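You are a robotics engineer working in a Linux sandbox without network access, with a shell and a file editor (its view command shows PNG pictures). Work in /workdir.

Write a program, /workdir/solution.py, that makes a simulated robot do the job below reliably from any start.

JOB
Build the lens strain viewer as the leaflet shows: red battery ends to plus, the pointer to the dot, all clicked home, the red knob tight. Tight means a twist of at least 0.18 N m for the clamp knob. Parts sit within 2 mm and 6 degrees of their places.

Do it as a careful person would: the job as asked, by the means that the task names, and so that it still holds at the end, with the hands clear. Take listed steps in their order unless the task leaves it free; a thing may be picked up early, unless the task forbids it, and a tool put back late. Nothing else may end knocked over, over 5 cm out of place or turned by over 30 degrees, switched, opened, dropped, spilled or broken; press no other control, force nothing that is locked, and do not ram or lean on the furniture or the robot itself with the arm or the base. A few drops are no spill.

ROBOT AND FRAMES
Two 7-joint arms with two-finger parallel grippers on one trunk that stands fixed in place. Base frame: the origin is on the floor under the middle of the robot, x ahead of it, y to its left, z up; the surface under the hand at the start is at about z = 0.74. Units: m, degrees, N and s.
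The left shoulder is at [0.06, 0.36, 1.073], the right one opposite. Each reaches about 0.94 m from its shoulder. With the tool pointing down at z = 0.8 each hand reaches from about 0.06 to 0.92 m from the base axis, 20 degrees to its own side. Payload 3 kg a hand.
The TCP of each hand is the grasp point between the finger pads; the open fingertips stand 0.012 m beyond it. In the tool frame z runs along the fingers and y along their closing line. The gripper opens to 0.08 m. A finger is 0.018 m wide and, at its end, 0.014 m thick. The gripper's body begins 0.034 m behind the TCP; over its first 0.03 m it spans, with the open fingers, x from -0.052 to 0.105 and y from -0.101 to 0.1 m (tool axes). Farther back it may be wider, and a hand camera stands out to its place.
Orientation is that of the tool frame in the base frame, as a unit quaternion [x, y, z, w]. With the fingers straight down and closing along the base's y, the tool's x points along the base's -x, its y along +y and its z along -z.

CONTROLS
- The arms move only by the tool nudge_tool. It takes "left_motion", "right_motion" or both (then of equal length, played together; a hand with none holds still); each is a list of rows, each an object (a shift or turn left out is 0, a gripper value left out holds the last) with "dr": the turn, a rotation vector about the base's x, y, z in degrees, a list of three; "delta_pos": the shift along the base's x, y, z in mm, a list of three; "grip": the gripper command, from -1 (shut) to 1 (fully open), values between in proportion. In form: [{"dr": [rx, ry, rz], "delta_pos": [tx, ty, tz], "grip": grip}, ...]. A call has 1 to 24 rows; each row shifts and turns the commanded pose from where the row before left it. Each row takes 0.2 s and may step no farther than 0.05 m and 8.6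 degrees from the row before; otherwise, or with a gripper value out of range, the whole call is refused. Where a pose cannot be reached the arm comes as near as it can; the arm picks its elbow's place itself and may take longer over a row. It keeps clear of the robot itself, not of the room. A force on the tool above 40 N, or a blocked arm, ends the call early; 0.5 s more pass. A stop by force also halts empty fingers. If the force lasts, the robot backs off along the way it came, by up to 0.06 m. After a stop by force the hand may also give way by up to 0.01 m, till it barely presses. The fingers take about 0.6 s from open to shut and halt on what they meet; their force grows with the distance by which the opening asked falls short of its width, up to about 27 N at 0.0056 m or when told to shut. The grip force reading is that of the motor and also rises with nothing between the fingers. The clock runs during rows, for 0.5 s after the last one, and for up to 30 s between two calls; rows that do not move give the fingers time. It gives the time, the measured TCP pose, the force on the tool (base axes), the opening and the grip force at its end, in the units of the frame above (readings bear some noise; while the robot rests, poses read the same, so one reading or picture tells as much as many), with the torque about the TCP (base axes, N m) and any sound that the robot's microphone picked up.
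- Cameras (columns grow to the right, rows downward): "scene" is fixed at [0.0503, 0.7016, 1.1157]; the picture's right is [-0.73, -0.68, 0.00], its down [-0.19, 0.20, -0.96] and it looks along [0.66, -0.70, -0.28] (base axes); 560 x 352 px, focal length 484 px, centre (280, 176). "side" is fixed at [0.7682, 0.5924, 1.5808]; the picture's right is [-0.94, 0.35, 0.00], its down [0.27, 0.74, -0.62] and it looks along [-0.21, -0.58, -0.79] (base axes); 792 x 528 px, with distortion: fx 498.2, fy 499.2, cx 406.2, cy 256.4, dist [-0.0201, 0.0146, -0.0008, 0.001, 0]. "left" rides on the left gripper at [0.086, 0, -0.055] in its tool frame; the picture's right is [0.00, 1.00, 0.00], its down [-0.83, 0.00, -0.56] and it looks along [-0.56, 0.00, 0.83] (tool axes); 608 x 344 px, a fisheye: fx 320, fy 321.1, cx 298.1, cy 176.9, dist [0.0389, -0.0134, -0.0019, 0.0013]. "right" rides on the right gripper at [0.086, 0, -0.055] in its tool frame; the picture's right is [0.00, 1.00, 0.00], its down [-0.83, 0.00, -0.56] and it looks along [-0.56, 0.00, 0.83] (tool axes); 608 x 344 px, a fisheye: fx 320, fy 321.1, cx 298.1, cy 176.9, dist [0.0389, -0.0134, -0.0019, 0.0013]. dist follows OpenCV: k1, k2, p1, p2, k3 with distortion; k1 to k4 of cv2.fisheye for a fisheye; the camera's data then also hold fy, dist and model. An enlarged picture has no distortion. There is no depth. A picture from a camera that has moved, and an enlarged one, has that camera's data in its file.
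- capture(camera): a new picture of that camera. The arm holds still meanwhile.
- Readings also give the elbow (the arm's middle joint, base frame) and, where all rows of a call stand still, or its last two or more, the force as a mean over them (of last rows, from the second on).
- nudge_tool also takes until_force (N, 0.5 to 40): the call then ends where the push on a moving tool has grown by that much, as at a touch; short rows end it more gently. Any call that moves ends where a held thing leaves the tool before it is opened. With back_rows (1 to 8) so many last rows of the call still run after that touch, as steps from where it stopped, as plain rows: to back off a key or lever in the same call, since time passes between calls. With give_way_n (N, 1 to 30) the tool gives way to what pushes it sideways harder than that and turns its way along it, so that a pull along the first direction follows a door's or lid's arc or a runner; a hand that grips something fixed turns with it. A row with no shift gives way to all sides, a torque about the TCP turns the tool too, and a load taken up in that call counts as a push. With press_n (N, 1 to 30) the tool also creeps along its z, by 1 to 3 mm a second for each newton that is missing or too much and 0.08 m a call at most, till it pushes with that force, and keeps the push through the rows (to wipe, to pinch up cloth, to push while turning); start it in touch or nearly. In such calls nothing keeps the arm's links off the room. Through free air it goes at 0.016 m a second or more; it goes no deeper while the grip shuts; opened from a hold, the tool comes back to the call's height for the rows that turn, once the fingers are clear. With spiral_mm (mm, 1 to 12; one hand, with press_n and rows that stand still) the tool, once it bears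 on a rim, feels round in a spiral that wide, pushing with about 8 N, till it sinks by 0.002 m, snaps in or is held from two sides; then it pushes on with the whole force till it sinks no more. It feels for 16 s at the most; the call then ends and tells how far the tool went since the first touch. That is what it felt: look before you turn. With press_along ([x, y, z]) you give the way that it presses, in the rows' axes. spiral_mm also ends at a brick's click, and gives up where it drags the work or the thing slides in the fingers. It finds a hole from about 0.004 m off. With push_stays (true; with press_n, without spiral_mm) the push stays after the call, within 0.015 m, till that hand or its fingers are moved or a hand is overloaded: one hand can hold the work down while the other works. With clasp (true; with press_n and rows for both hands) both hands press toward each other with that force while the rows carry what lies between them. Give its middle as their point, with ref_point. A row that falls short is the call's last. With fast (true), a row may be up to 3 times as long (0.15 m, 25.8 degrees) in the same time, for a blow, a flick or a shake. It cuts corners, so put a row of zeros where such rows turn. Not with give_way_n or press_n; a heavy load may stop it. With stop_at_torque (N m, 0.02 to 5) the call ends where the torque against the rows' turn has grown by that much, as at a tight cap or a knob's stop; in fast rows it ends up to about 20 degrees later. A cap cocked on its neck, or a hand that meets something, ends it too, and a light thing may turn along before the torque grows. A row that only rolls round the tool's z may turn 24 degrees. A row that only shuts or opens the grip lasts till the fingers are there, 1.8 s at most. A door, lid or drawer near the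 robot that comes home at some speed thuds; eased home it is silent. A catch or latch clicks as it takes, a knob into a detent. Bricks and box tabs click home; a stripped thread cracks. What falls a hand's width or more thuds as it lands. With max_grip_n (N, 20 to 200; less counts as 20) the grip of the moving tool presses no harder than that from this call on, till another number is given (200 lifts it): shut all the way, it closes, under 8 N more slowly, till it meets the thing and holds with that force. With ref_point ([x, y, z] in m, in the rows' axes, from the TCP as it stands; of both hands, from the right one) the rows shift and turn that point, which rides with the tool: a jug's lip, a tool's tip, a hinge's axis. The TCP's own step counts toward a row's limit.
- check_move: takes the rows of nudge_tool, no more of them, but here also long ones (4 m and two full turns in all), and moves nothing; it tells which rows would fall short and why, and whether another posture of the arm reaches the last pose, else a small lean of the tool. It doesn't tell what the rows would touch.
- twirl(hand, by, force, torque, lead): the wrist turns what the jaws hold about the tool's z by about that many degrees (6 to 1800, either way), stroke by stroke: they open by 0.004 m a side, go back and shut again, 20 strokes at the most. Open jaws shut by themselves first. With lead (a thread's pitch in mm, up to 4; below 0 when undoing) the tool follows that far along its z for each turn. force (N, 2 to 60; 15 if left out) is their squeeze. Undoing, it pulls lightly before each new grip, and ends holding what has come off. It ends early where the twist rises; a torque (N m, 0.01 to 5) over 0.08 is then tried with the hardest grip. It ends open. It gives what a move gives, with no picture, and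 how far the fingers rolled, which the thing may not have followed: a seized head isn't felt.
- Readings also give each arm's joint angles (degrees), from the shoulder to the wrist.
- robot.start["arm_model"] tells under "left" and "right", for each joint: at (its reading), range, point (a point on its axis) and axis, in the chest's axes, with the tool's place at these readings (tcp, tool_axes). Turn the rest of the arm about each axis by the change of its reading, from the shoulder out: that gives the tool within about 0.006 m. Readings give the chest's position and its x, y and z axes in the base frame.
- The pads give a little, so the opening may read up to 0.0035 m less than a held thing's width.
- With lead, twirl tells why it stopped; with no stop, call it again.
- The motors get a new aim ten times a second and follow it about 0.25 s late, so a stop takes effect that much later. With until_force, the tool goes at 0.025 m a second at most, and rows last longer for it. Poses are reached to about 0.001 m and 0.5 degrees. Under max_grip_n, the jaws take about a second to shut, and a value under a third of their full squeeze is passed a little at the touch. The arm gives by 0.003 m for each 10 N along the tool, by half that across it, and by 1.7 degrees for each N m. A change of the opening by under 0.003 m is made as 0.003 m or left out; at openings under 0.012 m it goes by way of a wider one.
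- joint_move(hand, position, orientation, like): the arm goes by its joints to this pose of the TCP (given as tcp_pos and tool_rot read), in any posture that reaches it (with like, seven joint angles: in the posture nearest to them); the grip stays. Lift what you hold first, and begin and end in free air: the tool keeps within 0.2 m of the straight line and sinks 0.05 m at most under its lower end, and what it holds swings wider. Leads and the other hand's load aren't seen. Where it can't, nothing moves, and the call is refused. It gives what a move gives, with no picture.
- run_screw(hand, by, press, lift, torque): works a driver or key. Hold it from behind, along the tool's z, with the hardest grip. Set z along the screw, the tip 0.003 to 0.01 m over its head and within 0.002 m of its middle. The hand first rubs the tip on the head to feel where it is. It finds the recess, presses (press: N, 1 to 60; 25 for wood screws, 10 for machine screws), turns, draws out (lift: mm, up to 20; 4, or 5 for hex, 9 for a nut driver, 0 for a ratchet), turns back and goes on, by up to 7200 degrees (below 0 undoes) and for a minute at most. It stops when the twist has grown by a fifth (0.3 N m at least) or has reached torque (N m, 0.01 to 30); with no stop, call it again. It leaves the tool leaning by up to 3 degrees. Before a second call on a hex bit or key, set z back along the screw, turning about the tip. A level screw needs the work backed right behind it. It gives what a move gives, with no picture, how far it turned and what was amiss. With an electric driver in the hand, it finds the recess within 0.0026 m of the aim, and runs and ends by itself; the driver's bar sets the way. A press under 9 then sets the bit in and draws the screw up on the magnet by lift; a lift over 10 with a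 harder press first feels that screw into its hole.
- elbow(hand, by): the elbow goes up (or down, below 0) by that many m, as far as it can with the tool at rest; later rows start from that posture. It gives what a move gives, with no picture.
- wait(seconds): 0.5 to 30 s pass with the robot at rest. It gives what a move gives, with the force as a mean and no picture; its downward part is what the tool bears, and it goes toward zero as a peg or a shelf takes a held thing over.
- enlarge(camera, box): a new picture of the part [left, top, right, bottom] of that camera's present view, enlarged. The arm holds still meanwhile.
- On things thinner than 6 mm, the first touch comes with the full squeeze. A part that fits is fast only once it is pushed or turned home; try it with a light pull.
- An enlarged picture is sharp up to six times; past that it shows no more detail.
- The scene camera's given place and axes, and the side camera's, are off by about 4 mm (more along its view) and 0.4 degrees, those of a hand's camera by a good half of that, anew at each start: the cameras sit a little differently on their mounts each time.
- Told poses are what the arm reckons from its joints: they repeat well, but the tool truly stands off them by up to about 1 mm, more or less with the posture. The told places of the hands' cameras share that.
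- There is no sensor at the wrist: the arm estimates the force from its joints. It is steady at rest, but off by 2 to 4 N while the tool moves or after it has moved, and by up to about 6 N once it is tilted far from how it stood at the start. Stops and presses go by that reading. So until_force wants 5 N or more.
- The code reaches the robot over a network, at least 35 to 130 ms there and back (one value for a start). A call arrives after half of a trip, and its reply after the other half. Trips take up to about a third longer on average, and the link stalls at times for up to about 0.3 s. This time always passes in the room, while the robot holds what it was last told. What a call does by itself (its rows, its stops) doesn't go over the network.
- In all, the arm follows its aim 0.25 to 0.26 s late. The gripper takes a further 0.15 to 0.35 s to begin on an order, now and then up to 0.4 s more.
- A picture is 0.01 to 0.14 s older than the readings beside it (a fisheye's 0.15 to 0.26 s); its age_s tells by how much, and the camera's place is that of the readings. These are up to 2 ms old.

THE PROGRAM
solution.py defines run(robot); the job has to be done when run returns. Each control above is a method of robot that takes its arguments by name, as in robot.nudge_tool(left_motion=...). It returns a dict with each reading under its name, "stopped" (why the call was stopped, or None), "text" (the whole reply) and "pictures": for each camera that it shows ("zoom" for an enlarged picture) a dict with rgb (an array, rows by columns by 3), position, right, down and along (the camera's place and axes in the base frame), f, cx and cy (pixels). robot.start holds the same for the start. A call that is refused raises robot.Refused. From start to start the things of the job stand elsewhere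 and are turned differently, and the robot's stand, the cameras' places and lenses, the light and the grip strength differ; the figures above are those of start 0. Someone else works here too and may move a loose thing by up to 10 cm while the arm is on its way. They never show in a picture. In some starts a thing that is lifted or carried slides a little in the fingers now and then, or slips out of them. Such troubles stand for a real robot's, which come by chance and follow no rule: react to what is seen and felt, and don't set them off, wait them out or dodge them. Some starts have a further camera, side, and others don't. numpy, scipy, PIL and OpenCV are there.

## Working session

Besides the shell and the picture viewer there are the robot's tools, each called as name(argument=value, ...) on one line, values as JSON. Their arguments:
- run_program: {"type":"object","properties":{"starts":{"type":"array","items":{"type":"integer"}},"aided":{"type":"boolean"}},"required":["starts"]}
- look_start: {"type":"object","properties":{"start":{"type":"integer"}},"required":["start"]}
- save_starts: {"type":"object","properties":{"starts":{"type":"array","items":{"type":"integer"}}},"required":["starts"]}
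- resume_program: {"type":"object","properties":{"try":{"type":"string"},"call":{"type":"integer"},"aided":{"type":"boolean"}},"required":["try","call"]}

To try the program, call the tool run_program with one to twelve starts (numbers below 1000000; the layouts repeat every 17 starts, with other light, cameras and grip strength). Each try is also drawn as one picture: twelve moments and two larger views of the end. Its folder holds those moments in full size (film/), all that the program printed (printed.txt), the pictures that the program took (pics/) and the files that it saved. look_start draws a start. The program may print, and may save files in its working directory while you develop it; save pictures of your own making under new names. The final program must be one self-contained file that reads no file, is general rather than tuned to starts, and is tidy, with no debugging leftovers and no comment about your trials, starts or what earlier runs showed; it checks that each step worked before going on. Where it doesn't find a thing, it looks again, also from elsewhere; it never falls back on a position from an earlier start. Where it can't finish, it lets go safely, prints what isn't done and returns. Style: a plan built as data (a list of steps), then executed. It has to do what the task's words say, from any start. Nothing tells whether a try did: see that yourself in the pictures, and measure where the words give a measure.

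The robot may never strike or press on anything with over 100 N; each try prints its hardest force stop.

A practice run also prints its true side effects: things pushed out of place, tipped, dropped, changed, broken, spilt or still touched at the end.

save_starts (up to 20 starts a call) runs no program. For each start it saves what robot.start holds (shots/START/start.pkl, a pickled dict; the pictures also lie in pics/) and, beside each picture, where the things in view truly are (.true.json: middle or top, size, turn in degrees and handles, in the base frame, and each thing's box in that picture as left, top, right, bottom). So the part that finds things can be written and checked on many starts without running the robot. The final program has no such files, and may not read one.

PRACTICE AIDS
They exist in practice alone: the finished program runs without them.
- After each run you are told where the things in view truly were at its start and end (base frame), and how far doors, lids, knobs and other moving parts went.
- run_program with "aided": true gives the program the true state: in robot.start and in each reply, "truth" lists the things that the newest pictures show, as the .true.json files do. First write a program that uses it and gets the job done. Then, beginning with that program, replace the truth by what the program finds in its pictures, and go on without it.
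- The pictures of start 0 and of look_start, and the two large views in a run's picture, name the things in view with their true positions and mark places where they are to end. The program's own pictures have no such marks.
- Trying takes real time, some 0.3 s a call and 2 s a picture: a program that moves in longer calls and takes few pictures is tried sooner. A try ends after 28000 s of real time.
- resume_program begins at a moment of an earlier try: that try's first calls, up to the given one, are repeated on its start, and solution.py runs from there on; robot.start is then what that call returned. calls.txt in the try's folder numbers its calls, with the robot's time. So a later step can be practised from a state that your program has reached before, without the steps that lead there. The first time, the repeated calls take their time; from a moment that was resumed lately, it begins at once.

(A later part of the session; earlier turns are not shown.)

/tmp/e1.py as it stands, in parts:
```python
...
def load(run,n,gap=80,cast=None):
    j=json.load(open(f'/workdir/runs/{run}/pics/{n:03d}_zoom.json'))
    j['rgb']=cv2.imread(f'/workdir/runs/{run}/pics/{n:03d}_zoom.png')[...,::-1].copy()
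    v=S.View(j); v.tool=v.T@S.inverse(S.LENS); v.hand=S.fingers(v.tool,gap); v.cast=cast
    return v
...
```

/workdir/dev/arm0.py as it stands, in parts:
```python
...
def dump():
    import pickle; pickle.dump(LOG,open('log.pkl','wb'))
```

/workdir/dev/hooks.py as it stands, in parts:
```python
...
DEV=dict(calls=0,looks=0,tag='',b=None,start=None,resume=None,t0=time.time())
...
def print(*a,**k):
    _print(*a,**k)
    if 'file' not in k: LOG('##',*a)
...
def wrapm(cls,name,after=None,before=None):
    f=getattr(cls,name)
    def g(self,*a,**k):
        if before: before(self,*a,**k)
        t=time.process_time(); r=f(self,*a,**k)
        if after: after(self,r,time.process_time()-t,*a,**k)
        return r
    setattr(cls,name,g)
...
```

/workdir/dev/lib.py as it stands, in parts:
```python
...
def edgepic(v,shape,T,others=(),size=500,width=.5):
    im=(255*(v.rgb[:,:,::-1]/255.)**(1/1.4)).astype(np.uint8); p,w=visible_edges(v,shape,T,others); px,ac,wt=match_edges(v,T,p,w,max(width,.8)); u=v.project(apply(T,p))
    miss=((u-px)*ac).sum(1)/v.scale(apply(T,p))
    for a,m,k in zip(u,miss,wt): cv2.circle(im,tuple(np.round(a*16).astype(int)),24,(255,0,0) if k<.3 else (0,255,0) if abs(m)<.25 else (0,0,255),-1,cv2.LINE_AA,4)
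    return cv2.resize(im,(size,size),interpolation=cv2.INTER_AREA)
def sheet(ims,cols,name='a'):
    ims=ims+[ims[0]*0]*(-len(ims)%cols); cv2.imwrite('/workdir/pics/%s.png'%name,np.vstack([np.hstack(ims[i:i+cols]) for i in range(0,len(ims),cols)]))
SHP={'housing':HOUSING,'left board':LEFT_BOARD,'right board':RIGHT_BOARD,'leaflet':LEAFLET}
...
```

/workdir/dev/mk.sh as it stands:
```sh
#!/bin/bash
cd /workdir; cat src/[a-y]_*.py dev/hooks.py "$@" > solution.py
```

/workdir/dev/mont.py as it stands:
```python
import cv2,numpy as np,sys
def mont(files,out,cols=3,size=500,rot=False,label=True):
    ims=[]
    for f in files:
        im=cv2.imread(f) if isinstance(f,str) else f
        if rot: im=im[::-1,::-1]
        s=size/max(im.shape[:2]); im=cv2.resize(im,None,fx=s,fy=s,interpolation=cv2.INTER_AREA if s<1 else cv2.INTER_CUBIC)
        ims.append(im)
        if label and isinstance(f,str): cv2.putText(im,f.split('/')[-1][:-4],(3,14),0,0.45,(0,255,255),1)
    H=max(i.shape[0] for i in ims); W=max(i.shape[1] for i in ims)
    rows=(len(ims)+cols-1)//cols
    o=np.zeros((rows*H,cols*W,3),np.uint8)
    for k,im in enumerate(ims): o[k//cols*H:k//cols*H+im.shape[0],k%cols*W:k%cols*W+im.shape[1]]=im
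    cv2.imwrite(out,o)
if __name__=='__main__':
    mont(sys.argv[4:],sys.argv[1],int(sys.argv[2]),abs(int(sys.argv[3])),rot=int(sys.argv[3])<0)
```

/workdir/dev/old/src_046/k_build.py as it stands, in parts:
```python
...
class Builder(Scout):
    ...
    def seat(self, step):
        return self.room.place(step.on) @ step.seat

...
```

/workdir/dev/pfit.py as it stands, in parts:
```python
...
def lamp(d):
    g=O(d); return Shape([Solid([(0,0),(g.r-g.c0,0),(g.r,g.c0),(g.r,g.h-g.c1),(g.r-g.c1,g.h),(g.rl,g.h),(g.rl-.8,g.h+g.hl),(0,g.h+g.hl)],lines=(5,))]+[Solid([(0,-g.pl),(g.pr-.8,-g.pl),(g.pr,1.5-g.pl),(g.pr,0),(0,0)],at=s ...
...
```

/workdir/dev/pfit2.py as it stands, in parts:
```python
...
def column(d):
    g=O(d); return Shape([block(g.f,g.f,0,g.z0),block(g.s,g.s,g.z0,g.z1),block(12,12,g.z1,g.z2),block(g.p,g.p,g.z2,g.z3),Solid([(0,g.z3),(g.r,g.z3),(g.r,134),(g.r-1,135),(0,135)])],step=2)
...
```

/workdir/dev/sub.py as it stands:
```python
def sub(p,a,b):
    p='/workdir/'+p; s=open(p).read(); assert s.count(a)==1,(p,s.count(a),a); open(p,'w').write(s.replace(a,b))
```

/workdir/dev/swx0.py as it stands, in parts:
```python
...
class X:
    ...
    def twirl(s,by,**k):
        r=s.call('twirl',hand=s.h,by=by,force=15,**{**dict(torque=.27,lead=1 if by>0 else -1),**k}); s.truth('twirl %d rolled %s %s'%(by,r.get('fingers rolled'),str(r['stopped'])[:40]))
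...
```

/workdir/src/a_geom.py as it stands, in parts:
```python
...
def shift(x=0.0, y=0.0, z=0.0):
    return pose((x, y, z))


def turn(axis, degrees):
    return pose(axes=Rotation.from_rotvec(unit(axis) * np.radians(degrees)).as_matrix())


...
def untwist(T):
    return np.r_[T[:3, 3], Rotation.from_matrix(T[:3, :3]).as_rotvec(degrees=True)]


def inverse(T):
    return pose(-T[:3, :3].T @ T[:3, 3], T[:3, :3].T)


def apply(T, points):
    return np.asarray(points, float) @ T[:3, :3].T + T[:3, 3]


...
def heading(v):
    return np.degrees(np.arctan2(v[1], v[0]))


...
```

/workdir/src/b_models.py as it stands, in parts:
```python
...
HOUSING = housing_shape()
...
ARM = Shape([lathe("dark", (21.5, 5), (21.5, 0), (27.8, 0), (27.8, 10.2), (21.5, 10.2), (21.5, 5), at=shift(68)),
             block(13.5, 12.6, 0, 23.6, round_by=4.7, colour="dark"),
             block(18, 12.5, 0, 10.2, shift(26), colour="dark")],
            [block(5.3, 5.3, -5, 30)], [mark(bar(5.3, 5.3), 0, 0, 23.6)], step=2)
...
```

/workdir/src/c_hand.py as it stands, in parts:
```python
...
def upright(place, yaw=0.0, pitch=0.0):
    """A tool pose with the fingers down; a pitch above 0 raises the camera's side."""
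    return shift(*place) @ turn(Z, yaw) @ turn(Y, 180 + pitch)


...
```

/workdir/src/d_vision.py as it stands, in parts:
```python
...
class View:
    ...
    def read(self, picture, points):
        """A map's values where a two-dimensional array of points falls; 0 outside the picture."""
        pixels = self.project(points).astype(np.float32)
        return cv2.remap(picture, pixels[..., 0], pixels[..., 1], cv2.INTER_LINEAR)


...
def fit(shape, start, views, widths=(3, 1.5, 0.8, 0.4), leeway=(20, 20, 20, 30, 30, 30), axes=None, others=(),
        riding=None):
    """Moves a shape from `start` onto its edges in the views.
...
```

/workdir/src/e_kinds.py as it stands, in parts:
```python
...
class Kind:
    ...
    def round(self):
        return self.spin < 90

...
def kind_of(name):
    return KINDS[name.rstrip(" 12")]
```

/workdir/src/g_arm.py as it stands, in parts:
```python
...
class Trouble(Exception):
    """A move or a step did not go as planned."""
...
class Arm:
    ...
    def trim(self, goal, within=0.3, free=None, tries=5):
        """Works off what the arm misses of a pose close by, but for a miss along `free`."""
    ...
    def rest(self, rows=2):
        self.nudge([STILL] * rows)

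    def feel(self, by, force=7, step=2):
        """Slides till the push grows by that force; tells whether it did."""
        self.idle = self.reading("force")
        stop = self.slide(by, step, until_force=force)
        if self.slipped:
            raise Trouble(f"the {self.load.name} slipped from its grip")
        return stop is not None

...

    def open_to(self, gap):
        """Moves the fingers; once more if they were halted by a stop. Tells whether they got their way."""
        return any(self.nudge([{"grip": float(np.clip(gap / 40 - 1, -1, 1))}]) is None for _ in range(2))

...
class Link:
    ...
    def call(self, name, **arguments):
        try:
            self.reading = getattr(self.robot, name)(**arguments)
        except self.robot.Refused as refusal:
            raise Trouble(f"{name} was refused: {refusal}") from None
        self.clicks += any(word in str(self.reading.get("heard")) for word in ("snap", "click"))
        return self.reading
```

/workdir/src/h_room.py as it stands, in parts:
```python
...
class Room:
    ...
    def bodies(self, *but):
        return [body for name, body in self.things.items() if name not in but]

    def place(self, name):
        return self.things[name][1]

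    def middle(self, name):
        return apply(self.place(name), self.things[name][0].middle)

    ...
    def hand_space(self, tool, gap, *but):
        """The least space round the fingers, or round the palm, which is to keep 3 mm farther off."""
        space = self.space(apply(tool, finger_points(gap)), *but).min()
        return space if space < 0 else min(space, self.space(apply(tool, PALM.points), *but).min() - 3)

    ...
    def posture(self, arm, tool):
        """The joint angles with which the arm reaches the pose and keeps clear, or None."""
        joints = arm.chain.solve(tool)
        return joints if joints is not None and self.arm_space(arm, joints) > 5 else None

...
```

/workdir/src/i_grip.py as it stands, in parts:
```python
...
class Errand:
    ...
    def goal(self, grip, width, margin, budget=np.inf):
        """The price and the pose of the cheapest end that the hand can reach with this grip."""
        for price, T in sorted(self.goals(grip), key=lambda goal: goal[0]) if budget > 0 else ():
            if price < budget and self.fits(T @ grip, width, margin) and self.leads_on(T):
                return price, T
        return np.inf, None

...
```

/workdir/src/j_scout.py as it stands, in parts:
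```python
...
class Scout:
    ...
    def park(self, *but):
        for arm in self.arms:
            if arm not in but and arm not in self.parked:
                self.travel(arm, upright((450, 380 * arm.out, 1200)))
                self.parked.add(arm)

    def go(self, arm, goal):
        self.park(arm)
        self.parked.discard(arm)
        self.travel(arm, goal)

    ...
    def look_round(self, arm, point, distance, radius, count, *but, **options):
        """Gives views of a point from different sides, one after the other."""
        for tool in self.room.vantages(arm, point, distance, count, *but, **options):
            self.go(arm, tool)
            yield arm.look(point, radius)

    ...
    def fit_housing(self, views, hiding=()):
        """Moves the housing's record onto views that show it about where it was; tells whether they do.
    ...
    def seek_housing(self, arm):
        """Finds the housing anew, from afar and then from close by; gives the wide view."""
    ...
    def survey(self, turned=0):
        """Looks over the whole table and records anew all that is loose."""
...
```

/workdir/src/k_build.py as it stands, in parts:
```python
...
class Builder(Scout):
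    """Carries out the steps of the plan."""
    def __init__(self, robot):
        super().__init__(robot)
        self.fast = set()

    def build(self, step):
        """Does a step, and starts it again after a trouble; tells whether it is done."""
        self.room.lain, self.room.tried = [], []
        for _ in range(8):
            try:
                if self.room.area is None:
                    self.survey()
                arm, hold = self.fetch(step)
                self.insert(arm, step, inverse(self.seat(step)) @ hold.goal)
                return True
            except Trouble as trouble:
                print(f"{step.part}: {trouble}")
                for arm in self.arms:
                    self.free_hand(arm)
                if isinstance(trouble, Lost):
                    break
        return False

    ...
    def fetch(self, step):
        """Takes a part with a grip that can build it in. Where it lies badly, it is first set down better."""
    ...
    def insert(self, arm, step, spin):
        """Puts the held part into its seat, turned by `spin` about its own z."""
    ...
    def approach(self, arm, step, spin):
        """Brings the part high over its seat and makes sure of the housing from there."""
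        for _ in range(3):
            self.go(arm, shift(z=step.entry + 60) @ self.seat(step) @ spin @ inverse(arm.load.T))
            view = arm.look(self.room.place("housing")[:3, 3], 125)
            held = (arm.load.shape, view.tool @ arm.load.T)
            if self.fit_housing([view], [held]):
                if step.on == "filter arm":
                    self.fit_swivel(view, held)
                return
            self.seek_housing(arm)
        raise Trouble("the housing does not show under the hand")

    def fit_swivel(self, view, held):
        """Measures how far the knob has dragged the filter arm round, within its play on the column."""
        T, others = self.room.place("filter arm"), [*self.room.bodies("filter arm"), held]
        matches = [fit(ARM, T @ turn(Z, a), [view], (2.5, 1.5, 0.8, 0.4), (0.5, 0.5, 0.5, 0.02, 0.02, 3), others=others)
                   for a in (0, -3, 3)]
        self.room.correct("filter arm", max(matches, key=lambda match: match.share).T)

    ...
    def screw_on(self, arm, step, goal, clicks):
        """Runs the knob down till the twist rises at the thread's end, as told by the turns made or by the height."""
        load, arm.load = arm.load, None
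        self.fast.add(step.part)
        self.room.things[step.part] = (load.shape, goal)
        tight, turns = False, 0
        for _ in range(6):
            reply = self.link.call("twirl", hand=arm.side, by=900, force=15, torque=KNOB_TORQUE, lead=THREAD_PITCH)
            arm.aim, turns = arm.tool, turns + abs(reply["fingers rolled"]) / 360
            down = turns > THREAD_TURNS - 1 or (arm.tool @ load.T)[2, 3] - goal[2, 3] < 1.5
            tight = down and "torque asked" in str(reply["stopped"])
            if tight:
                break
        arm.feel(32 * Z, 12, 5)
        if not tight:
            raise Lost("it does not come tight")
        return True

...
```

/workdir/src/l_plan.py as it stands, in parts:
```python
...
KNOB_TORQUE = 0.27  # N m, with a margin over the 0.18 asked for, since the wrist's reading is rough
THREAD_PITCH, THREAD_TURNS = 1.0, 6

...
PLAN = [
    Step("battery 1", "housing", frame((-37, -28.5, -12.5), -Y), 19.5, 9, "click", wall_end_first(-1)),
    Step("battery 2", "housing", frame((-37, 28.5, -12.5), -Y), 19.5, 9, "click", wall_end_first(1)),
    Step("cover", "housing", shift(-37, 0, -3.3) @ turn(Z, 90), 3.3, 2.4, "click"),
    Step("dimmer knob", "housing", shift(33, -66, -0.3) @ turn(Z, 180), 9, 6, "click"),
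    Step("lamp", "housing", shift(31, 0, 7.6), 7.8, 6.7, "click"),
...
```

```bash
cd /workdir; cp -r src dev/old/src_063; python - <<'EOF'
import sys; sys.path.insert(0,'dev')
from sub import sub
f='src/k_build.py'
sub(f,'''        self.fast = set()

''','''        self.fast, self.knob_eased, self.squarings = set(), False, 0

''')
sub(f,'''                arm, hold = self.fetch(step)
                self.insert(arm, step, inverse(self.seat(step)) @ hold.goal)
                return True
''','''                if step.part not in self.room.built:
                    arm, hold = self.fetch(step)
                    self.insert(arm, step, inverse(self.seat(step)) @ hold.goal)
                if step.finish == "screw":
                    self.square_up()
                return True
''')
sub(f,'''                    self.fit_swivel(view, held)
''','''                    self.fit_swivel([view], [held])
''')
sub(f,'''    def fit_swivel(self, view, held):
        """Measures how far the knob has dragged the filter arm round, within its play on the column."""
        T, others = self.room.place("filter arm"), [*self.room.bodies("filter arm"), held]
        matches = [fit(ARM, T @ turn(Z, a), [view], (2.5, 1.5, 0.8, 0.4), (0.5, 0.5, 0.5, 0.02, 0.02, 3), others=others)
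''','''    def fit_swivel(self, views, hiding=()):
        """Measures how far the knob has dragged the filter arm round, within its play on the column."""
        T, others = self.room.place("filter arm"), [*self.room.bodies("filter arm"), *hiding]
        matches = [fit(ARM, T @ turn(Z, a), views, (2.5, 1.5, 0.8, 0.4), (0.5, 0.5, 0.5, 0.02, 0.02, 3), others=others)
''')
sub(f,'''            reply = self.link.call("twirl", hand=arm.side, by=900, force=15, torque=KNOB_TORQUE, lead=THREAD_PITCH)
            arm.aim, turns = arm.tool, turns + abs(reply["fingers rolled"]) / 360
            down = turns > THREAD_TURNS - 1 or (arm.tool @ load.T)[2, 3] - goal[2, 3] < 1.5
            tight = down and "torque asked" in str(reply["stopped"])
            if tight:
''','''            rolled, resisted = arm.twirl(900, KNOB_TORQUE)
            turns += rolled / 360
            tight = resisted and (turns > THREAD_TURNS - 1 or (arm.tool @ load.T)[2, 3] - goal[2, 3] < 1.5)
            if tight:
''')
s=open(f).read()
s+='''
    # ---- setting the filter arm square

    def square_up(self):
        """Where the knob has dragged the ring off the lamp: eases it, centres the ring and makes the knob tight again."""
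        while (offset := self.ring_offset()) > 1.5 and self.squarings < 2 or self.knob_eased:
            if not self.knob_eased:
                print(f"filter arm: its ring is {offset:.1f} mm off the lamp, so it is set square")
                self.knob_eased, self.squarings = True, self.squarings + 1
                self.turn_knob(-120, EASING_TORQUE)
                self.centre_ring()
            self.knob_eased = not self.turn_knob(900, KNOB_TORQUE)
            if self.knob_eased:
                raise Trouble("it does not come tight again")

    def ring_offset(self):
        """Looks how far the filter arm's ring stands sideways off the lamp's axis."""
        room = self.room
        arm = min(self.arms, key=lambda each: each in self.parked)
        views = list(self.look_round(arm, room.middle("filter arm"), 200, 140, 2, "filter arm"))
        if not self.fit_housing(views):
            self.seek_housing(arm)
        self.fit_swivel(views)
        return abs((inverse(room.place("filter arm")) @ room.place("lamp"))[1, 3])

    def reach_round(self, point, gap):
        """Lowers open fingers round a point, upright and closing across the filter arm; gives the arm."""
        room = self.room
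        for arm, yaw in product(sorted(self.arms, key=lambda each: each in self.parked), (-90, 90)):
            tool = upright(point, heading(room.place("housing")[:3, 0]) + yaw * arm.out)
            if room.hand_space(tool, gap) > 2 and room.posture(arm, tool) is not None:
                arm.open_to(gap)
                self.go(arm, shift(z=35) @ tool)
                arm.trim(shift(z=35) @ tool)
                if arm.feel(-35 * Z, 8, 4):
                    raise Trouble("the hand met something on its way down")
                arm.trim(tool)
                return arm
        raise Trouble("no hand can get at it")

    def turn_knob(self, by, torque):
        """Turns the knob where it sits on the column; tells whether it resisted with that torque."""
        arm = self.reach_round(apply(self.room.place("clamp knob"), 16 * Z), 44)
        resisted = arm.twirl(by, torque)[1]
        arm.feel(32 * Z, 12, 5)
        return resisted

    def centre_ring(self):
        """Shuts the fingers on the filter arm's ring, right over the lamp."""
        arm = self.reach_round(np.r_[self.room.place("lamp")[:2, 3], self.room.place("filter arm")[2, 3] + 14], 76)
        arm.open_to(0)
        arm.rest()
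        arm.open_to(76)
        arm.feel(50 * Z, 12, 5)
'''
open(f,'w').write(s)
sub('src/g_arm.py','''    def open_to(self, gap):
''','''    def twirl(self, by, torque):
        """Turns a knob along its thread; gives the degrees rolled, and whether the twist rose to that torque."""
        reply = self.link.call("twirl", hand=self.side, by=by, force=15, torque=torque,
                               lead=THREAD_PITCH if by > 0 else -THREAD_PITCH)
        self.aim = self.tool
        return abs(reply["fingers rolled"]), "torque asked" in str(reply["stopped"])

    def open_to(self, gap):
''')
sub('src/l_plan.py','''THREAD_PITCH, THREAD_TURNS''','''EASING_TORQUE = 0.45  # enough to undo that, and too little to spin the viewer on the table
THREAD_PITCH, THREAD_TURNS''')
EOF
awk 'length>120' src/*.py; python --version
cat > dev/sq.py <<'EOF'
# square-up test: resume a clean run just after the knob's last twirl
START=int(open('/workdir/dev/sq_start.txt').read())
def swtruth(tag):
    t={x['name']:x for x in DEV['b'].link.robot.capture(camera='scene')['truth']}; DEV['calls']+=1
    g=lambda n:(np.round(np.array(t[n]['centre'])*1000).astype(int).tolist(),t[n]['yaw'],t[n]['tilt']) if n in t else None
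    print('   TRUTH',tag,'arm',g('filter arm'),'col',g('square column'),'hous',g('viewer housing'),'knob',g('clamp knob'))
wrapm(Builder,'ring_offset',lambda s,r,t:(print('ring_offset %.2f'%r,'%.0fs'%t,'arm yaw %.1f housing yaw %.1f'%(heading(s.room.place('filter arm')[:3,0]),heading(s.room.place('housing')[:3,0]))),swtruth('')))
wrapm(Builder,'turn_knob',lambda s,r,t,by,q:swtruth('turn_knob %d %s'%(by,r)))
wrapm(Builder,'centre_ring',lambda s,r,t:swtruth('centred'))
def run(robot):
    st=pickle.load(open('/workdir/shots/%d/start.pkl'%START,'rb'))
    for k in('arm_model','pictures'): robot.start[k]=st[k]
    b=Builder(robot); t={x['name']:x for x in robot.capture(camera='scene')['truth']}
    c=np.array(t['viewer housing']['centre'])*1000
    b.room.things['housing']=(HOUSING,shift(c[0],c[1],778)@turn(Z,t['viewer housing']['yaw']+90))
    for step in PLAN[:10]:
        b.room.things[step.part]=(kind_of(step.part).shape,b.seat(step)); b.room.built.append(step.part)
    swtruth('start')
    for step in PLAN[9:]:
        print(step.part,b.build(step))
    b.park()
EOF
grep -n twirl runs/064_start274/calls.txt; echo 273 > dev/sq_start.txt; dev/mk.sh dev/sq.py
```

```text
        """Where the knob has dragged the ring off the lamp: eases it, centres the ring and makes the knob tight again."""
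Python 3.13.15
524:524 847.0 s twirl
525:525 910.6 s twirl
526:526 950.3 s twirl
```

save_starts(starts=[273,274])

```text
shots/273: start.pkl, pics/000_scene.true.json, pics/000_right.true.json, pics/000_left.true.json, pics/000_side.true.json
shots/274: start.pkl, pics/000_scene.true.json, pics/000_right.true.json, pics/000_left.true.json, pics/000_side.true.json
```

resume_program(try="064_start273", call=561, aided=true)

```text
start 273: the program ran to its end; ended at 4061 s after 1568 calls; force stops 0; side effects: none; picture: runs/070_start273/film.png
truly, at the start (base frame, m): diffuser cup middle [0.459, -0.328, 0.761], turned -111.0 degrees; teal filter ring middle [0.566, -0.407, 0.756], turned -48.0 degrees; filter arm middle [0.674, 0.327, 0.771], turned -90.0 degrees; yellow filter ring middle [0.476, -0.198, 0.761], turned 21.0 degrees; eyepiece middle [0.672, -0.314, 0.766], turned 33.0 degrees; battery middle [0.661, 0.478, 0.747], turned -167.0 degrees; battery middle [0.612, 0.119, 0.747], turned -52.0 degrees; battery cover middle [0.468, 0.42, 0.757], turned -167.0 degrees; lamp module middle [0.663, -0.472, 0.751], turned -85.0 degrees; square column middle [0.669, 0.205, 0.821], turned -90.0 degrees; clamp knob middle [0.599, -0.171, 0.759], turned -160.0 degrees; dimmer knob middle [0.542, -0.212, 0.76], turned 66.0 degrees; left strain viewer parts board middle [0.599, 0.285, 0.755], turned -90.0 degrees; viewer housing middle [0.629, 0.005, 0.764], turned -90.0 degrees; right strain viewer parts board middle [0.599, -0.275, 0.75], turned -90.0 degrees
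truly, at the end (base frame, m): diffuser cup middle [0.658, 0.006, 0.792], turned -66.0 degrees; teal filter ring middle [0.657, 0.006, 0.804], turned -95.0 degrees; filter arm middle [0.655, 0.033, 0.87], turned -93.0 degrees; yellow filter ring middle [0.476, -0.198, 0.761], turned 21.0 degrees; eyepiece middle [0.672, -0.314, 0.766], turned 33.0 degrees; battery cover middle [0.589, 0.006, 0.783], turned 90.0 degrees; square column middle [0.657, 0.074, 0.829], turned 180.0 degrees; clamp knob middle [0.657, 0.074, 0.89], turned -176.0 degrees; dimmer knob middle [0.659, -0.06, 0.786], turned -90.0 degrees
   TRUTH start arm ([655, 33, 870], -93.0, 0) col ([657, 74, 829], 180.0, 0) hous ([626, 6, 764], -90.0, 0) knob ([657, 74, 890], -176.0, 0)
clamp knob: the housing is not in sight
clamp knob: the housing is not in sight
clamp knob: the housing is not in sight
clamp knob: the housing is not in sight
clamp knob: the housing is not in sight
clamp knob: the housing is not in sight
clamp knob: the housing is not in sight
clamp knob: the housing is not in sight
clamp knob False
yellow ring: the housing is not in sight
yellow ring: the housing is not in sight
yellow ring: the housing is not in sight
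yellow ring: the housing is not in sight
yellow ring: the housing is not in sight
yellow ring: the housing is not in sight
yellow ring: the housing is not in sight
yellow ring: the housing is not in sight
yellow ring False
eyepiece: the housing is not in sight
eyepiece: the housing is not in sight
eyepiece: the housing is not in sight
eyepiece: the housing is not in sight
eyepiece: the housing is not in sight
eyepiece: the housing is not in sight
eyepiece: the housing is not in sight
eyepiece: the housing is not in sight
eyepiece False
```

```bash
cd /workdir; ls runs | tail -3; head -20 runs/070_start273/log.txt | cut -c1-200; grep -c . runs/070_start273/log.txt; head -c 600 solution.py; git -C /workdir status 2>/dev/null | head -3; tail -60 src/k_build.py
```

```text
067_start273
068_start273
070_start273
[1 1105] ##    TRUTH start arm ([655, 33, 870], -93.0, 0) col ([657, 74, 829], 180.0, 0) hous ([626, 6, 764], -90.0, 0) knob ([657, 74, 890], -176.0, 0)
[20 1141]   calibrate left False [0. 0. 0. 0. 0. 0.] [626.    4.3 778.    0.    0.   -0.2]
[36 1165]   calibrate left False [0. 0. 0. 0. 0. 0.] [625.    4.6 778.    0.    0.   -0.1]
[52 1198]   calibrate left False [0. 0. 0. 0. 0. 0.] [624.5   4.  778.    0.    0.    0. ]
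[68 1227]   calibrate left False [0. 0. 0. 0. 0. 0.] [625.5   5.1 778.    0.    0.   -0.1]
[68 1227] ## clamp knob: the housing is not in sight
[85 1263]   calibrate left False [0. 0. 0. 0. 0. 0.] [623.7   4.6 778.    0.    0.    0. ]
[101 1288]   calibrate left False [0. 0. 0. 0. 0. 0.] [625.3   4.8 778.    0.    0.   -0.1]
[117 1320]   calibrate left False [0. 0. 0. 0. 0. 0.] [624.4   4.2 778.    0.    0.    0. ]
[133 1348]   calibrate left False [0. 0. 0. 0. 0. 0.] [625.6   5.2 778.    0.    0.   -0.1]
[133 1348] ## clamp knob: the housing is not in sight
[150 1383]   calibrate left False [0. 0. 0. 0. 0. 0.] [626.    4.3 778.    0.    0.   -0.2]
[166 1408]   calibrate left False [0. 0. 0. 0. 0. 0.] [625.4   4.8 778.    0.    0.   -0.1]
[182 1441]   calibrate left False [0. 0. 0. 0. 0. 0.] [624.5   4.2 778.    0.    0.    0. ]
[198 1469]   calibrate left False [0. 0. 0. 0. 0. 0.] [625.6   5.3 778.    0.    0.   -0.1]
[198 1469] ## clamp knob: the housing is not in sight
[215 1507]   calibrate left False [0. 0. 0. 0. 0. 0.] [626.1   4.1 778.    0.    0.   -0.2]
[231 1531]   calibrate left False [0. 0. 0. 0. 0. 0.] [625.1   4.9 778.    0.    0.   -0.1]
[247 1564]   calibrate left False [0. 0. 0. 0. 0. 0.] [624.5   4.2 778.    0.    0.    0.1]
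[263 1592]   calibrate left False [0. 0. 0. 0. 0. 0.] [625.4   5.  778.    0.    0.   -0.1]
124
"""Builds the lens strain viewer with two arms and their hand cameras.

Lengths are in mm and angles in degrees. A pose is a 4 x 4 matrix in the base frame.
"""
from collections import namedtuple
from dataclasses import dataclass
from itertools import islice, product

import cv2
import numpy as np
from scipy.ndimage import gaussian_filter1d
from scipy.optimize import least_squares
from scipy.spatial import KDTree
from scipy.spatial.transform import Rotation
from scipy.stats import theilslopes

X, Y, Z = np.eye(3)


# ---------------------------------------------------------------- poses

def u            views = list(self.look_round(arm, point, 200, 110, 2 + doubtful, step.part))
            self.fit_housing(views)
            if not sits(views, self.seat(step)):
                raise (Lost if fast else Trouble)("it does not sit in its seat")
        room.things[step.part] = (kind.shape, self.seat(step))
        room.built.append(step.part)

    # ---- setting the filter arm square

    def square_up(self):
        """Where the knob has dragged the ring off the lamp: eases it, centres the ring and makes the knob tight again."""
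        while (offset := self.ring_offset()) > 1.5 and self.squarings < 2 or self.knob_eased:
            if not self.knob_eased:
                print(f"filter arm: its ring is {offset:.1f} mm off the lamp, so it is set square")
                self.knob_eased, self.squarings = True, self.squarings + 1
                self.turn_knob(-120, EASING_TORQUE)
                self.centre_ring()
            self.knob_eased = not self.turn_knob(900, KNOB_TORQUE)
            if self.knob_eased:
                raise Trouble("it does not come tight again")

    def ring_offset(self):
        """Looks how far the filter arm's ring stands sideways off the lamp's axis."""
        room = self.room
        arm = min(self.arms, key=lambda each: each in self.parked)
        views = list(self.look_round(arm, room.middle("filter arm"), 200, 140, 2, "filter arm"))
        if not self.fit_housing(views):
            self.seek_housing(arm)
        self.fit_swivel(views)
        return abs((inverse(room.place("filter arm")) @ room.place("lamp"))[1, 3])

    def reach_round(self, point, gap):
        """Lowers open fingers round a point, upright and closing across the filter arm; gives the arm."""
        room = self.room
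        for arm, yaw in product(sorted(self.arms, key=lambda each: each in self.parked), (-90, 90)):
            tool = upright(point, heading(room.place("housing")[:3, 0]) + yaw * arm.out)
            if room.hand_space(tool, gap) > 2 and room.posture(arm, tool) is not None:
                arm.open_to(gap)
                self.go(arm, shift(z=35) @ tool)
                arm.trim(shift(z=35) @ tool)
                if arm.feel(-35 * Z, 8, 4):
                    raise Trouble("the hand met something on its way down")
                arm.trim(tool)
                return arm
        raise Trouble("no hand can get at it")

    def turn_knob(self, by, torque):
        """Turns the knob where it sits on the column; tells whether it resisted with that torque."""
        arm = self.reach_round(apply(self.room.place("clamp knob"), 16 * Z), 44)
        resisted = arm.twirl(by, torque)[1]
        arm.feel(32 * Z, 12, 5)
        return resisted

    def centre_ring(self):
        """Shuts the fingers on the filter arm's ring, right over the lamp."""
        arm = self.reach_round(np.r_[self.room.place("lamp")[:2, 3], self.room.place("filter arm")[2, 3] + 14], 76)
        arm.open_to(0)
        arm.rest()
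        arm.open_to(76)
        arm.feel(50 * Z, 12, 5)
```

```bash
cd /workdir; python - <<'EOF'
import sys; sys.path.insert(0,'dev')
from sub import sub
sub('src/k_build.py','''"""Where the knob has dragged the ring off the lamp: eases it, centres the ring and makes the knob tight again."""''','''"""If the knob has dragged the ring off the lamp: eases the knob, centres the ring and tightens it again."""''')
sub('dev/sq.py','''def run(robot):
''','''_fa=fit_about
def fit_about(shape,start,views,*a,**k):
    if shape is HOUSING and 'others' not in k and 'housing' in DEV['b'].room.things: k['others']=DEV['b'].room.bodies('housing')
    return _fa(shape,start,views,*a,**k)
def run(robot):
''')
sub('dev/sq.py','''    for step in PLAN[9:]:
        print(step.part,b.build(step))
''','''    b.survey()
    for step in PLAN[9:]:
        done=b.build(step); print(step.part,done)
        if not done: break
''')
EOF
dev/mk.sh dev/sq.py; python -c "import solution"; rm -f log.txt
```

```text
(no output)
```

resume_program(try="064_start273", call=561, aided=true)

```text
start 273: the program ran to its end; ended at 1426 s after 191 calls; force stops 0; side effects: none; picture: runs/071_start273/film.png
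truly, at the start (base frame, m): diffuser cup middle [0.459, -0.328, 0.761], turned -111.0 degrees; teal filter ring middle [0.566, -0.407, 0.756], turned -48.0 degrees; filter arm middle [0.674, 0.327, 0.771], turned -90.0 degrees; yellow filter ring middle [0.476, -0.198, 0.761], turned 21.0 degrees; eyepiece middle [0.672, -0.314, 0.766], turned 33.0 degrees; battery middle [0.661, 0.478, 0.747], turned -167.0 degrees; battery middle [0.612, 0.119, 0.747], turned -52.0 degrees; battery cover middle [0.468, 0.42, 0.757], turned -167.0 degrees; lamp module middle [0.663, -0.472, 0.751], turned -85.0 degrees; square column middle [0.669, 0.205, 0.821], turned -90.0 degrees; clamp knob middle [0.599, -0.171, 0.759], turned -160.0 degrees; dimmer knob middle [0.542, -0.212, 0.76], turned 66.0 degrees; left strain viewer parts board middle [0.599, 0.285, 0.755], turned -90.0 degrees; viewer housing middle [0.629, 0.005, 0.764], turned -90.0 degrees; right strain viewer parts board middle [0.599, -0.275, 0.75], turned -90.0 degrees
truly, at the end (base frame, m): diffuser cup middle [0.658, 0.007, 0.792], turned -66.0 degrees; teal filter ring middle [0.657, 0.007, 0.804], turned -95.0 degrees; filter arm middle [0.657, 0.033, 0.87], turned -90.0 degrees; yellow filter ring middle [0.658, 0.006, 0.87], turned 23.0 degrees; eyepiece middle [0.658, 0.006, 0.886], turned 26.0 degrees; battery cover middle [0.589, 0.006, 0.783], turned 90.0 degrees; square column middle [0.657, 0.074, 0.829], turned -180.0 degrees; clamp knob middle [0.657, 0.074, 0.89], turned -175.0 degrees; dimmer knob middle [0.659, -0.06, 0.786], turned -90.0 degrees
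   TRUTH start arm ([655, 33, 870], -93.0, 0) col ([657, 74, 829], 180.0, 0) hous ([626, 6, 764], -90.0, 0) knob ([657, 74, 890], -176.0, 0)
ring_offset 3.84 1s arm yaw -93.1 housing yaw 0.0
   TRUTH  arm ([655, 33, 870], -93.0, 0) col ([657, 74, 829], 180.0, 0) hous ([626, 6, 764], -90.0, 0) knob ([657, 74, 890], -176.0, 0)
filter arm: its ring is 3.8 mm off the lamp, so it is set square
   TRUTH turn_knob -120 False arm ([655, 33, 870], -93.0, 0) col ([657, 74, 829], -180.0, 0) hous ([626, 6, 764], -90.0, 0) knob ([657, 74, 890], -76.0, 0)
   TRUTH centred arm ([657, 33, 870], -89.0, 1) col ([657, 74, 829], -180.0, 0) hous ([626, 6, 764], -90.0, 0) knob ([657, 74, 890], -76.0, 0)
   TRUTH turn_knob 900 True arm ([657, 33, 870], -90.0, 0) col ([657, 74, 829], -180.0, 0) hous ([626, 6, 764], -90.0, 0) knob ([657, 74, 890], -175.0, 0)
ring_offset 0.28 1s arm yaw -89.8 housing yaw 0.2
   TRUTH  arm ([657, 33, 870], -90.0, 0) col ([657, 74, 829], -180.0, 0) hous ([626, 6, 764], -90.0, 0) knob ([657, 74, 890], -175.0, 0)
clamp knob True
yellow ring True
eyepiece True
```

```bash
cd /workdir; echo 274 > dev/sq_start.txt; grep -n -A3 -B1 twirl runs/071_start273/log.txt | cut -c1-260
```

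```text
10-[62 1238] ## filter arm: its ring is 3.8 mm off the lamp, so it is set square
11:[77 1266]     ! twirl ['fingers rolled: -120.0', 'strokes: 2'] [658.4  74.2 898.3] [-0.06, -0.12, 0.1]
12-[79 1268] ##    TRUTH turn_knob -120 False arm ([655, 33, 870], -93.0, 0) col ([657, 74, 829], -180.0, 0) hous ([626, 6, 764], -90.0, 0) knob ([657, 74, 890], -76.0, 0)
13-[95 1290] ##    TRUTH centred arm ([657, 33, 870], -89.0, 1) col ([657, 74, 829], -180.0, 0) hous ([626, 6, 764], -90.0, 0) knob ([657, 74, 890], -76.0, 0)
14:[110 1319]     ! twirl ['fingers rolled: 84.0', 'strokes: 3', 'stopped: the twist at the wrist rose to the torque asked for'] [658.1  74.1 897.8] [-0.42, 0.16, 0.07]
15-[112 1321] ##    TRUTH turn_knob 900 True arm ([657, 33, 870], -90.0, 0) col ([657, 74, 829], -180.0, 0) hous ([626, 6, 764], -90.0, 0) knob ([657, 74, 890], -175.0, 0)
16-[118 1328] ## ring_offset 0.28 1s arm yaw -89.8 housing yaw 0.2
17-[119 1328] ##    TRUTH  arm ([657, 33, 870], -90.0, 0) col ([657, 74, 829], -180.0, 0) hous ([626, 6, 764], -90.0, 0) knob ([657, 74, 890], -175.0, 0)
```

resume_program(try="064_start274", call=527, aided=true)

```text
start 274: the program crashed; ended at 1055 s after 69 calls; force stops 0; side effects: none; picture: runs/072_start274/film.png
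truly, at the start (base frame, m): diffuser cup middle [0.484, -0.28, 0.766], turned -83.0 degrees; teal filter ring middle [0.684, -0.302, 0.758], turned 110.0 degrees; filter arm middle [0.629, 0.385, 0.771], turned -81.0 degrees; yellow filter ring middle [0.466, -0.152, 0.758], turned -170.0 degrees; eyepiece middle [0.559, -0.331, 0.766], turned -139.0 degrees; battery middle [0.468, 0.324, 0.759], turned -6.0 degrees; battery middle [0.502, 0.216, 0.759], turned 44.0 degrees; battery cover middle [0.528, 0.452, 0.761], turned 84.0 degrees; lamp module middle [0.72, -0.161, 0.763], turned -149.0 degrees; square column middle [0.642, 0.264, 0.821], turned -81.0 degrees; clamp knob middle [0.638, -0.119, 0.759], turned -112.0 degrees; dimmer knob middle [0.543, -0.122, 0.76], turned 76.0 degrees; right strain viewer parts board middle [0.588, -0.221, 0.75], turned -101.0 degrees; left strain viewer parts board middle [0.561, 0.332, 0.755], turned -81.0 degrees; viewer housing middle [0.629, 0.055, 0.764], turned -90.0 degrees; strain viewer leaflet middle [0.915, 0.104, 0.873], turned -72.0 degrees
truly, at the end (base frame, m): diffuser cup middle [0.659, 0.055, 0.792], turned -83.0 degrees; teal filter ring middle [0.66, 0.055, 0.804], turned 85.0 degrees; filter arm middle [0.657, 0.081, 0.87], turned -93.0 degrees; yellow filter ring middle [0.466, -0.152, 0.758], turned -170.0 degrees; eyepiece middle [0.559, -0.331, 0.766], turned -139.0 degrees; battery middle [0.591, 0.083, 0.766], turned -90.0 degrees; battery middle [0.591, 0.025, 0.766], turned -90.0 degrees; battery cover middle [0.591, 0.054, 0.783], turned 90.0 degrees; lamp module middle [0.659, 0.054, 0.79], turned -90.0 degrees; square column middle [0.659, 0.122, 0.829], turned -90.0 degrees; clamp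 knob middle [0.659, 0.122, 0.89], turned -108.0 degrees; dimmer knob middle [0.662, -0.012, 0.786], turned -90.0 degrees; viewer housing middle [0.628, 0.054, 0.764], turned -90.0 degrees; strain viewer leaflet middle [0.915, 0.104, 0.873], turned -72.0 degrees; right strain viewer parts board middle [0.588, -0.221, 0.75], turned -101.0 degrees; left strain viewer parts board middle [0.561, 0.332, 0.755], turned -81.0 degrees
   TRUTH start arm ([657, 81, 870], -93.0, 0) col ([659, 122, 829], -90.0, 0) hous ([628, 54, 764], -90.0, 0) knob ([659, 122, 890], -108.0, 0)
Traceback (most recent call last):
  File "solution.py", line 2376, in run
    b.survey()
    ~~~~~~~~^^
  File "solution.py", line 1711, in survey
    views.append(self.seek_housing(arm))
                 ~~~~~~~~~~~~~~~~~^^^^^
  File "solution.py", line 1705, in seek_housing
    raise Trouble("the housing is not in sight")
<run_path>.Trouble: the housing is not in sight
```

```bash
cd /workdir; head -12 runs/072_start274/log.txt | cut -c1-200; cat > dev/c72.py <<'EOF'
exec(open('/workdir/dev/lib.py').read())
V=load('072_start274'); ims=[]
for v in V[:10]:
    th={n:((SHP.get(n) or kind_of(n).shape),T) for n,T in v.things.items()}
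    oth=[b for n,b in th.items() if n!='housing']
    m=fit_about(HOUSING,th['housing'][1],[v],6,0.85,(8,5,3,1.5,.8,.5),others=oth)
    print(v.index,v.tag,'%.2f'%m.share,untwist(m.T),untwist(th['housing'][1])); ims.append(edgepic(v,HOUSING,m.T,oth,380))
sheet(ims,5)
EOF
python dev/c72.py
```

```text
[1 952] ##    TRUTH start arm ([657, 81, 870], -93.0, 0) col ([659, 122, 829], -90.0, 0) hous ([628, 54, 764], -90.0, 0) knob ([659, 122, 890], -108.0, 0)
[20 976]   calibrate left False [0. 0. 0. 0. 0. 0.] [630.9  56.4 778.    0.    0.    0.6]
[36 1003]   calibrate left False [0. 0. 0. 0. 0. 0.] [631.4  54.2 778.    0.    0.    0.6]
[52 1027]   calibrate left False [0. 0. 0. 0. 0. 0.] [628.9  57.1 778.    0.    0.    0.6]
[68 1055]   calibrate left False [0. 0. 0. 0. 0. 0.] [630.7  50.8 778.    0.    0.    0.6]
0 :look_from_above 0.94 [630.96  56.34 775.83   0.11  -0.02   0.61] [628.  54. 778.   0.   0.   0.]
1 :look_round 0.80 [629.18  56.32 775.63   0.23   0.16   0.69] [630.94  56.37 778.     0.     0.     0.6 ]
2 :look_round 0.58 [632.79  56.35 770.57   2.98   0.62   0.92] [630.94  56.37 778.     0.     0.     0.6 ]
3 :look_round 0.69 [628.11  56.02 773.47   1.11  -1.83   1.27] [630.94  56.37 778.     0.     0.     0.6 ]
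4 :look_round 0.73 [625.79  55.62 775.79   0.03   0.41   0.6 ] [630.94  56.37 778.     0.     0.     0.6 ]
5 :look_from_above 0.97 [631.43  54.21 776.16   0.02  -0.16   0.63] [630.94  56.37 778.     0.     0.     0.6 ]
6 :look_round 0.74 [629.03  56.37 775.75   0.19   0.15   0.68] [631.43  54.23 778.     0.     0.     0.62]
7 :look_round 0.61 [622.89  55.5  777.48  -0.98  -0.22   0.66] [631.43  54.23 778.     0.     0.     0.62]
8 :look_round 0.70 [627.99  56.12 773.6    1.22  -1.86   1.29] [631.43  54.23 778.     0.     0.     0.62]
9 :look_round 0.71 [625.73  55.62 775.95   0.03   0.41   0.6 ] [631.43  54.23 778.     0.     0.     0.62]
```

View /workdir/pics/a.png

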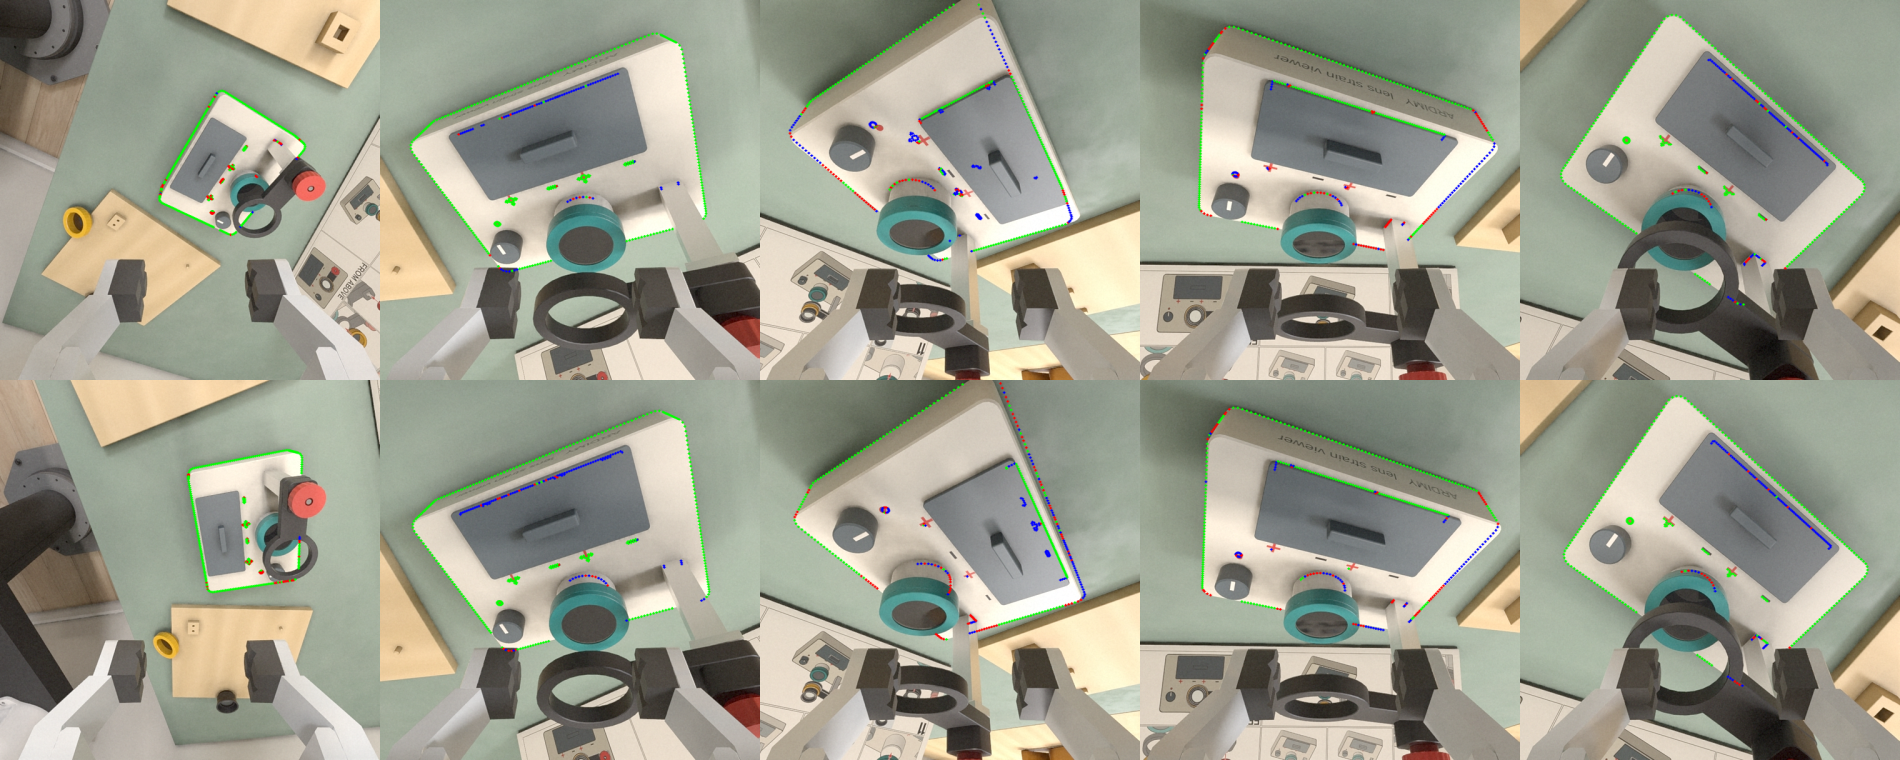

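```bash
cd /workdir; cat > dev/cal.py <<'EOF'
def run(robot):
    b=Builder(robot); b.survey()
    pickle.dump({a.side:(a.mount,a.cast) for a in b.arms},open('mounts.pkl','wb'))
EOF
dev/mk.sh dev/cal.py
```

```text
(no output)
```

run_program(starts=[274], aided=true)

```text
start 274: the program ran to its end; ended at 77 s after 52 calls; force stops 0; side effects: none; picture: runs/073_start274/film.png
truly, at the start (base frame, m): diffuser cup middle [0.484, -0.28, 0.766], turned -83.0 degrees; teal filter ring middle [0.684, -0.302, 0.758], turned 110.0 degrees; filter arm middle [0.629, 0.385, 0.771], turned -81.0 degrees; yellow filter ring middle [0.466, -0.152, 0.758], turned -170.0 degrees; eyepiece middle [0.559, -0.331, 0.766], turned -139.0 degrees; battery middle [0.468, 0.324, 0.759], turned -6.0 degrees; battery middle [0.502, 0.216, 0.759], turned 44.0 degrees; battery cover middle [0.528, 0.452, 0.761], turned 84.0 degrees; lamp module middle [0.72, -0.161, 0.763], turned -149.0 degrees; square column middle [0.642, 0.264, 0.821], turned -81.0 degrees; clamp knob middle [0.638, -0.119, 0.759], turned -112.0 degrees; dimmer knob middle [0.543, -0.122, 0.76], turned 76.0 degrees; right strain viewer parts board middle [0.588, -0.221, 0.75], turned -101.0 degrees; left strain viewer parts board middle [0.561, 0.332, 0.755], turned -81.0 degrees; viewer housing middle [0.629, 0.055, 0.764], turned -90.0 degrees; strain viewer leaflet middle [0.915, 0.104, 0.873], turned -72.0 degrees
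truly, at the end (base frame, m): diffuser cup middle [0.484, -0.28, 0.766], turned -83.0 degrees; teal filter ring middle [0.684, -0.302, 0.758], turned 110.0 degrees; filter arm middle [0.629, 0.385, 0.771], turned -81.0 degrees; yellow filter ring middle [0.466, -0.152, 0.758], turned -170.0 degrees; eyepiece middle [0.559, -0.331, 0.766], turned -139.0 degrees; battery middle [0.468, 0.324, 0.759], turned -6.0 degrees; battery middle [0.502, 0.216, 0.759], turned 44.0 degrees; battery cover middle [0.528, 0.452, 0.761], turned 84.0 degrees; lamp module middle [0.72, -0.161, 0.763], turned -149.0 degrees; square column middle [0.642, 0.264, 0.821], turned -81.0 degrees; clamp knob middle [0.638, -0.119, 0.759], turned -112.0 degrees; dimmer knob middle [0.543, -0.122, 0.76], turned 76.0 degrees; right strain viewer parts board middle [0.588, -0.221, 0.75], turned -101.0 degrees; viewer housing middle [0.629, 0.055, 0.764], turned -90.0 degrees
```

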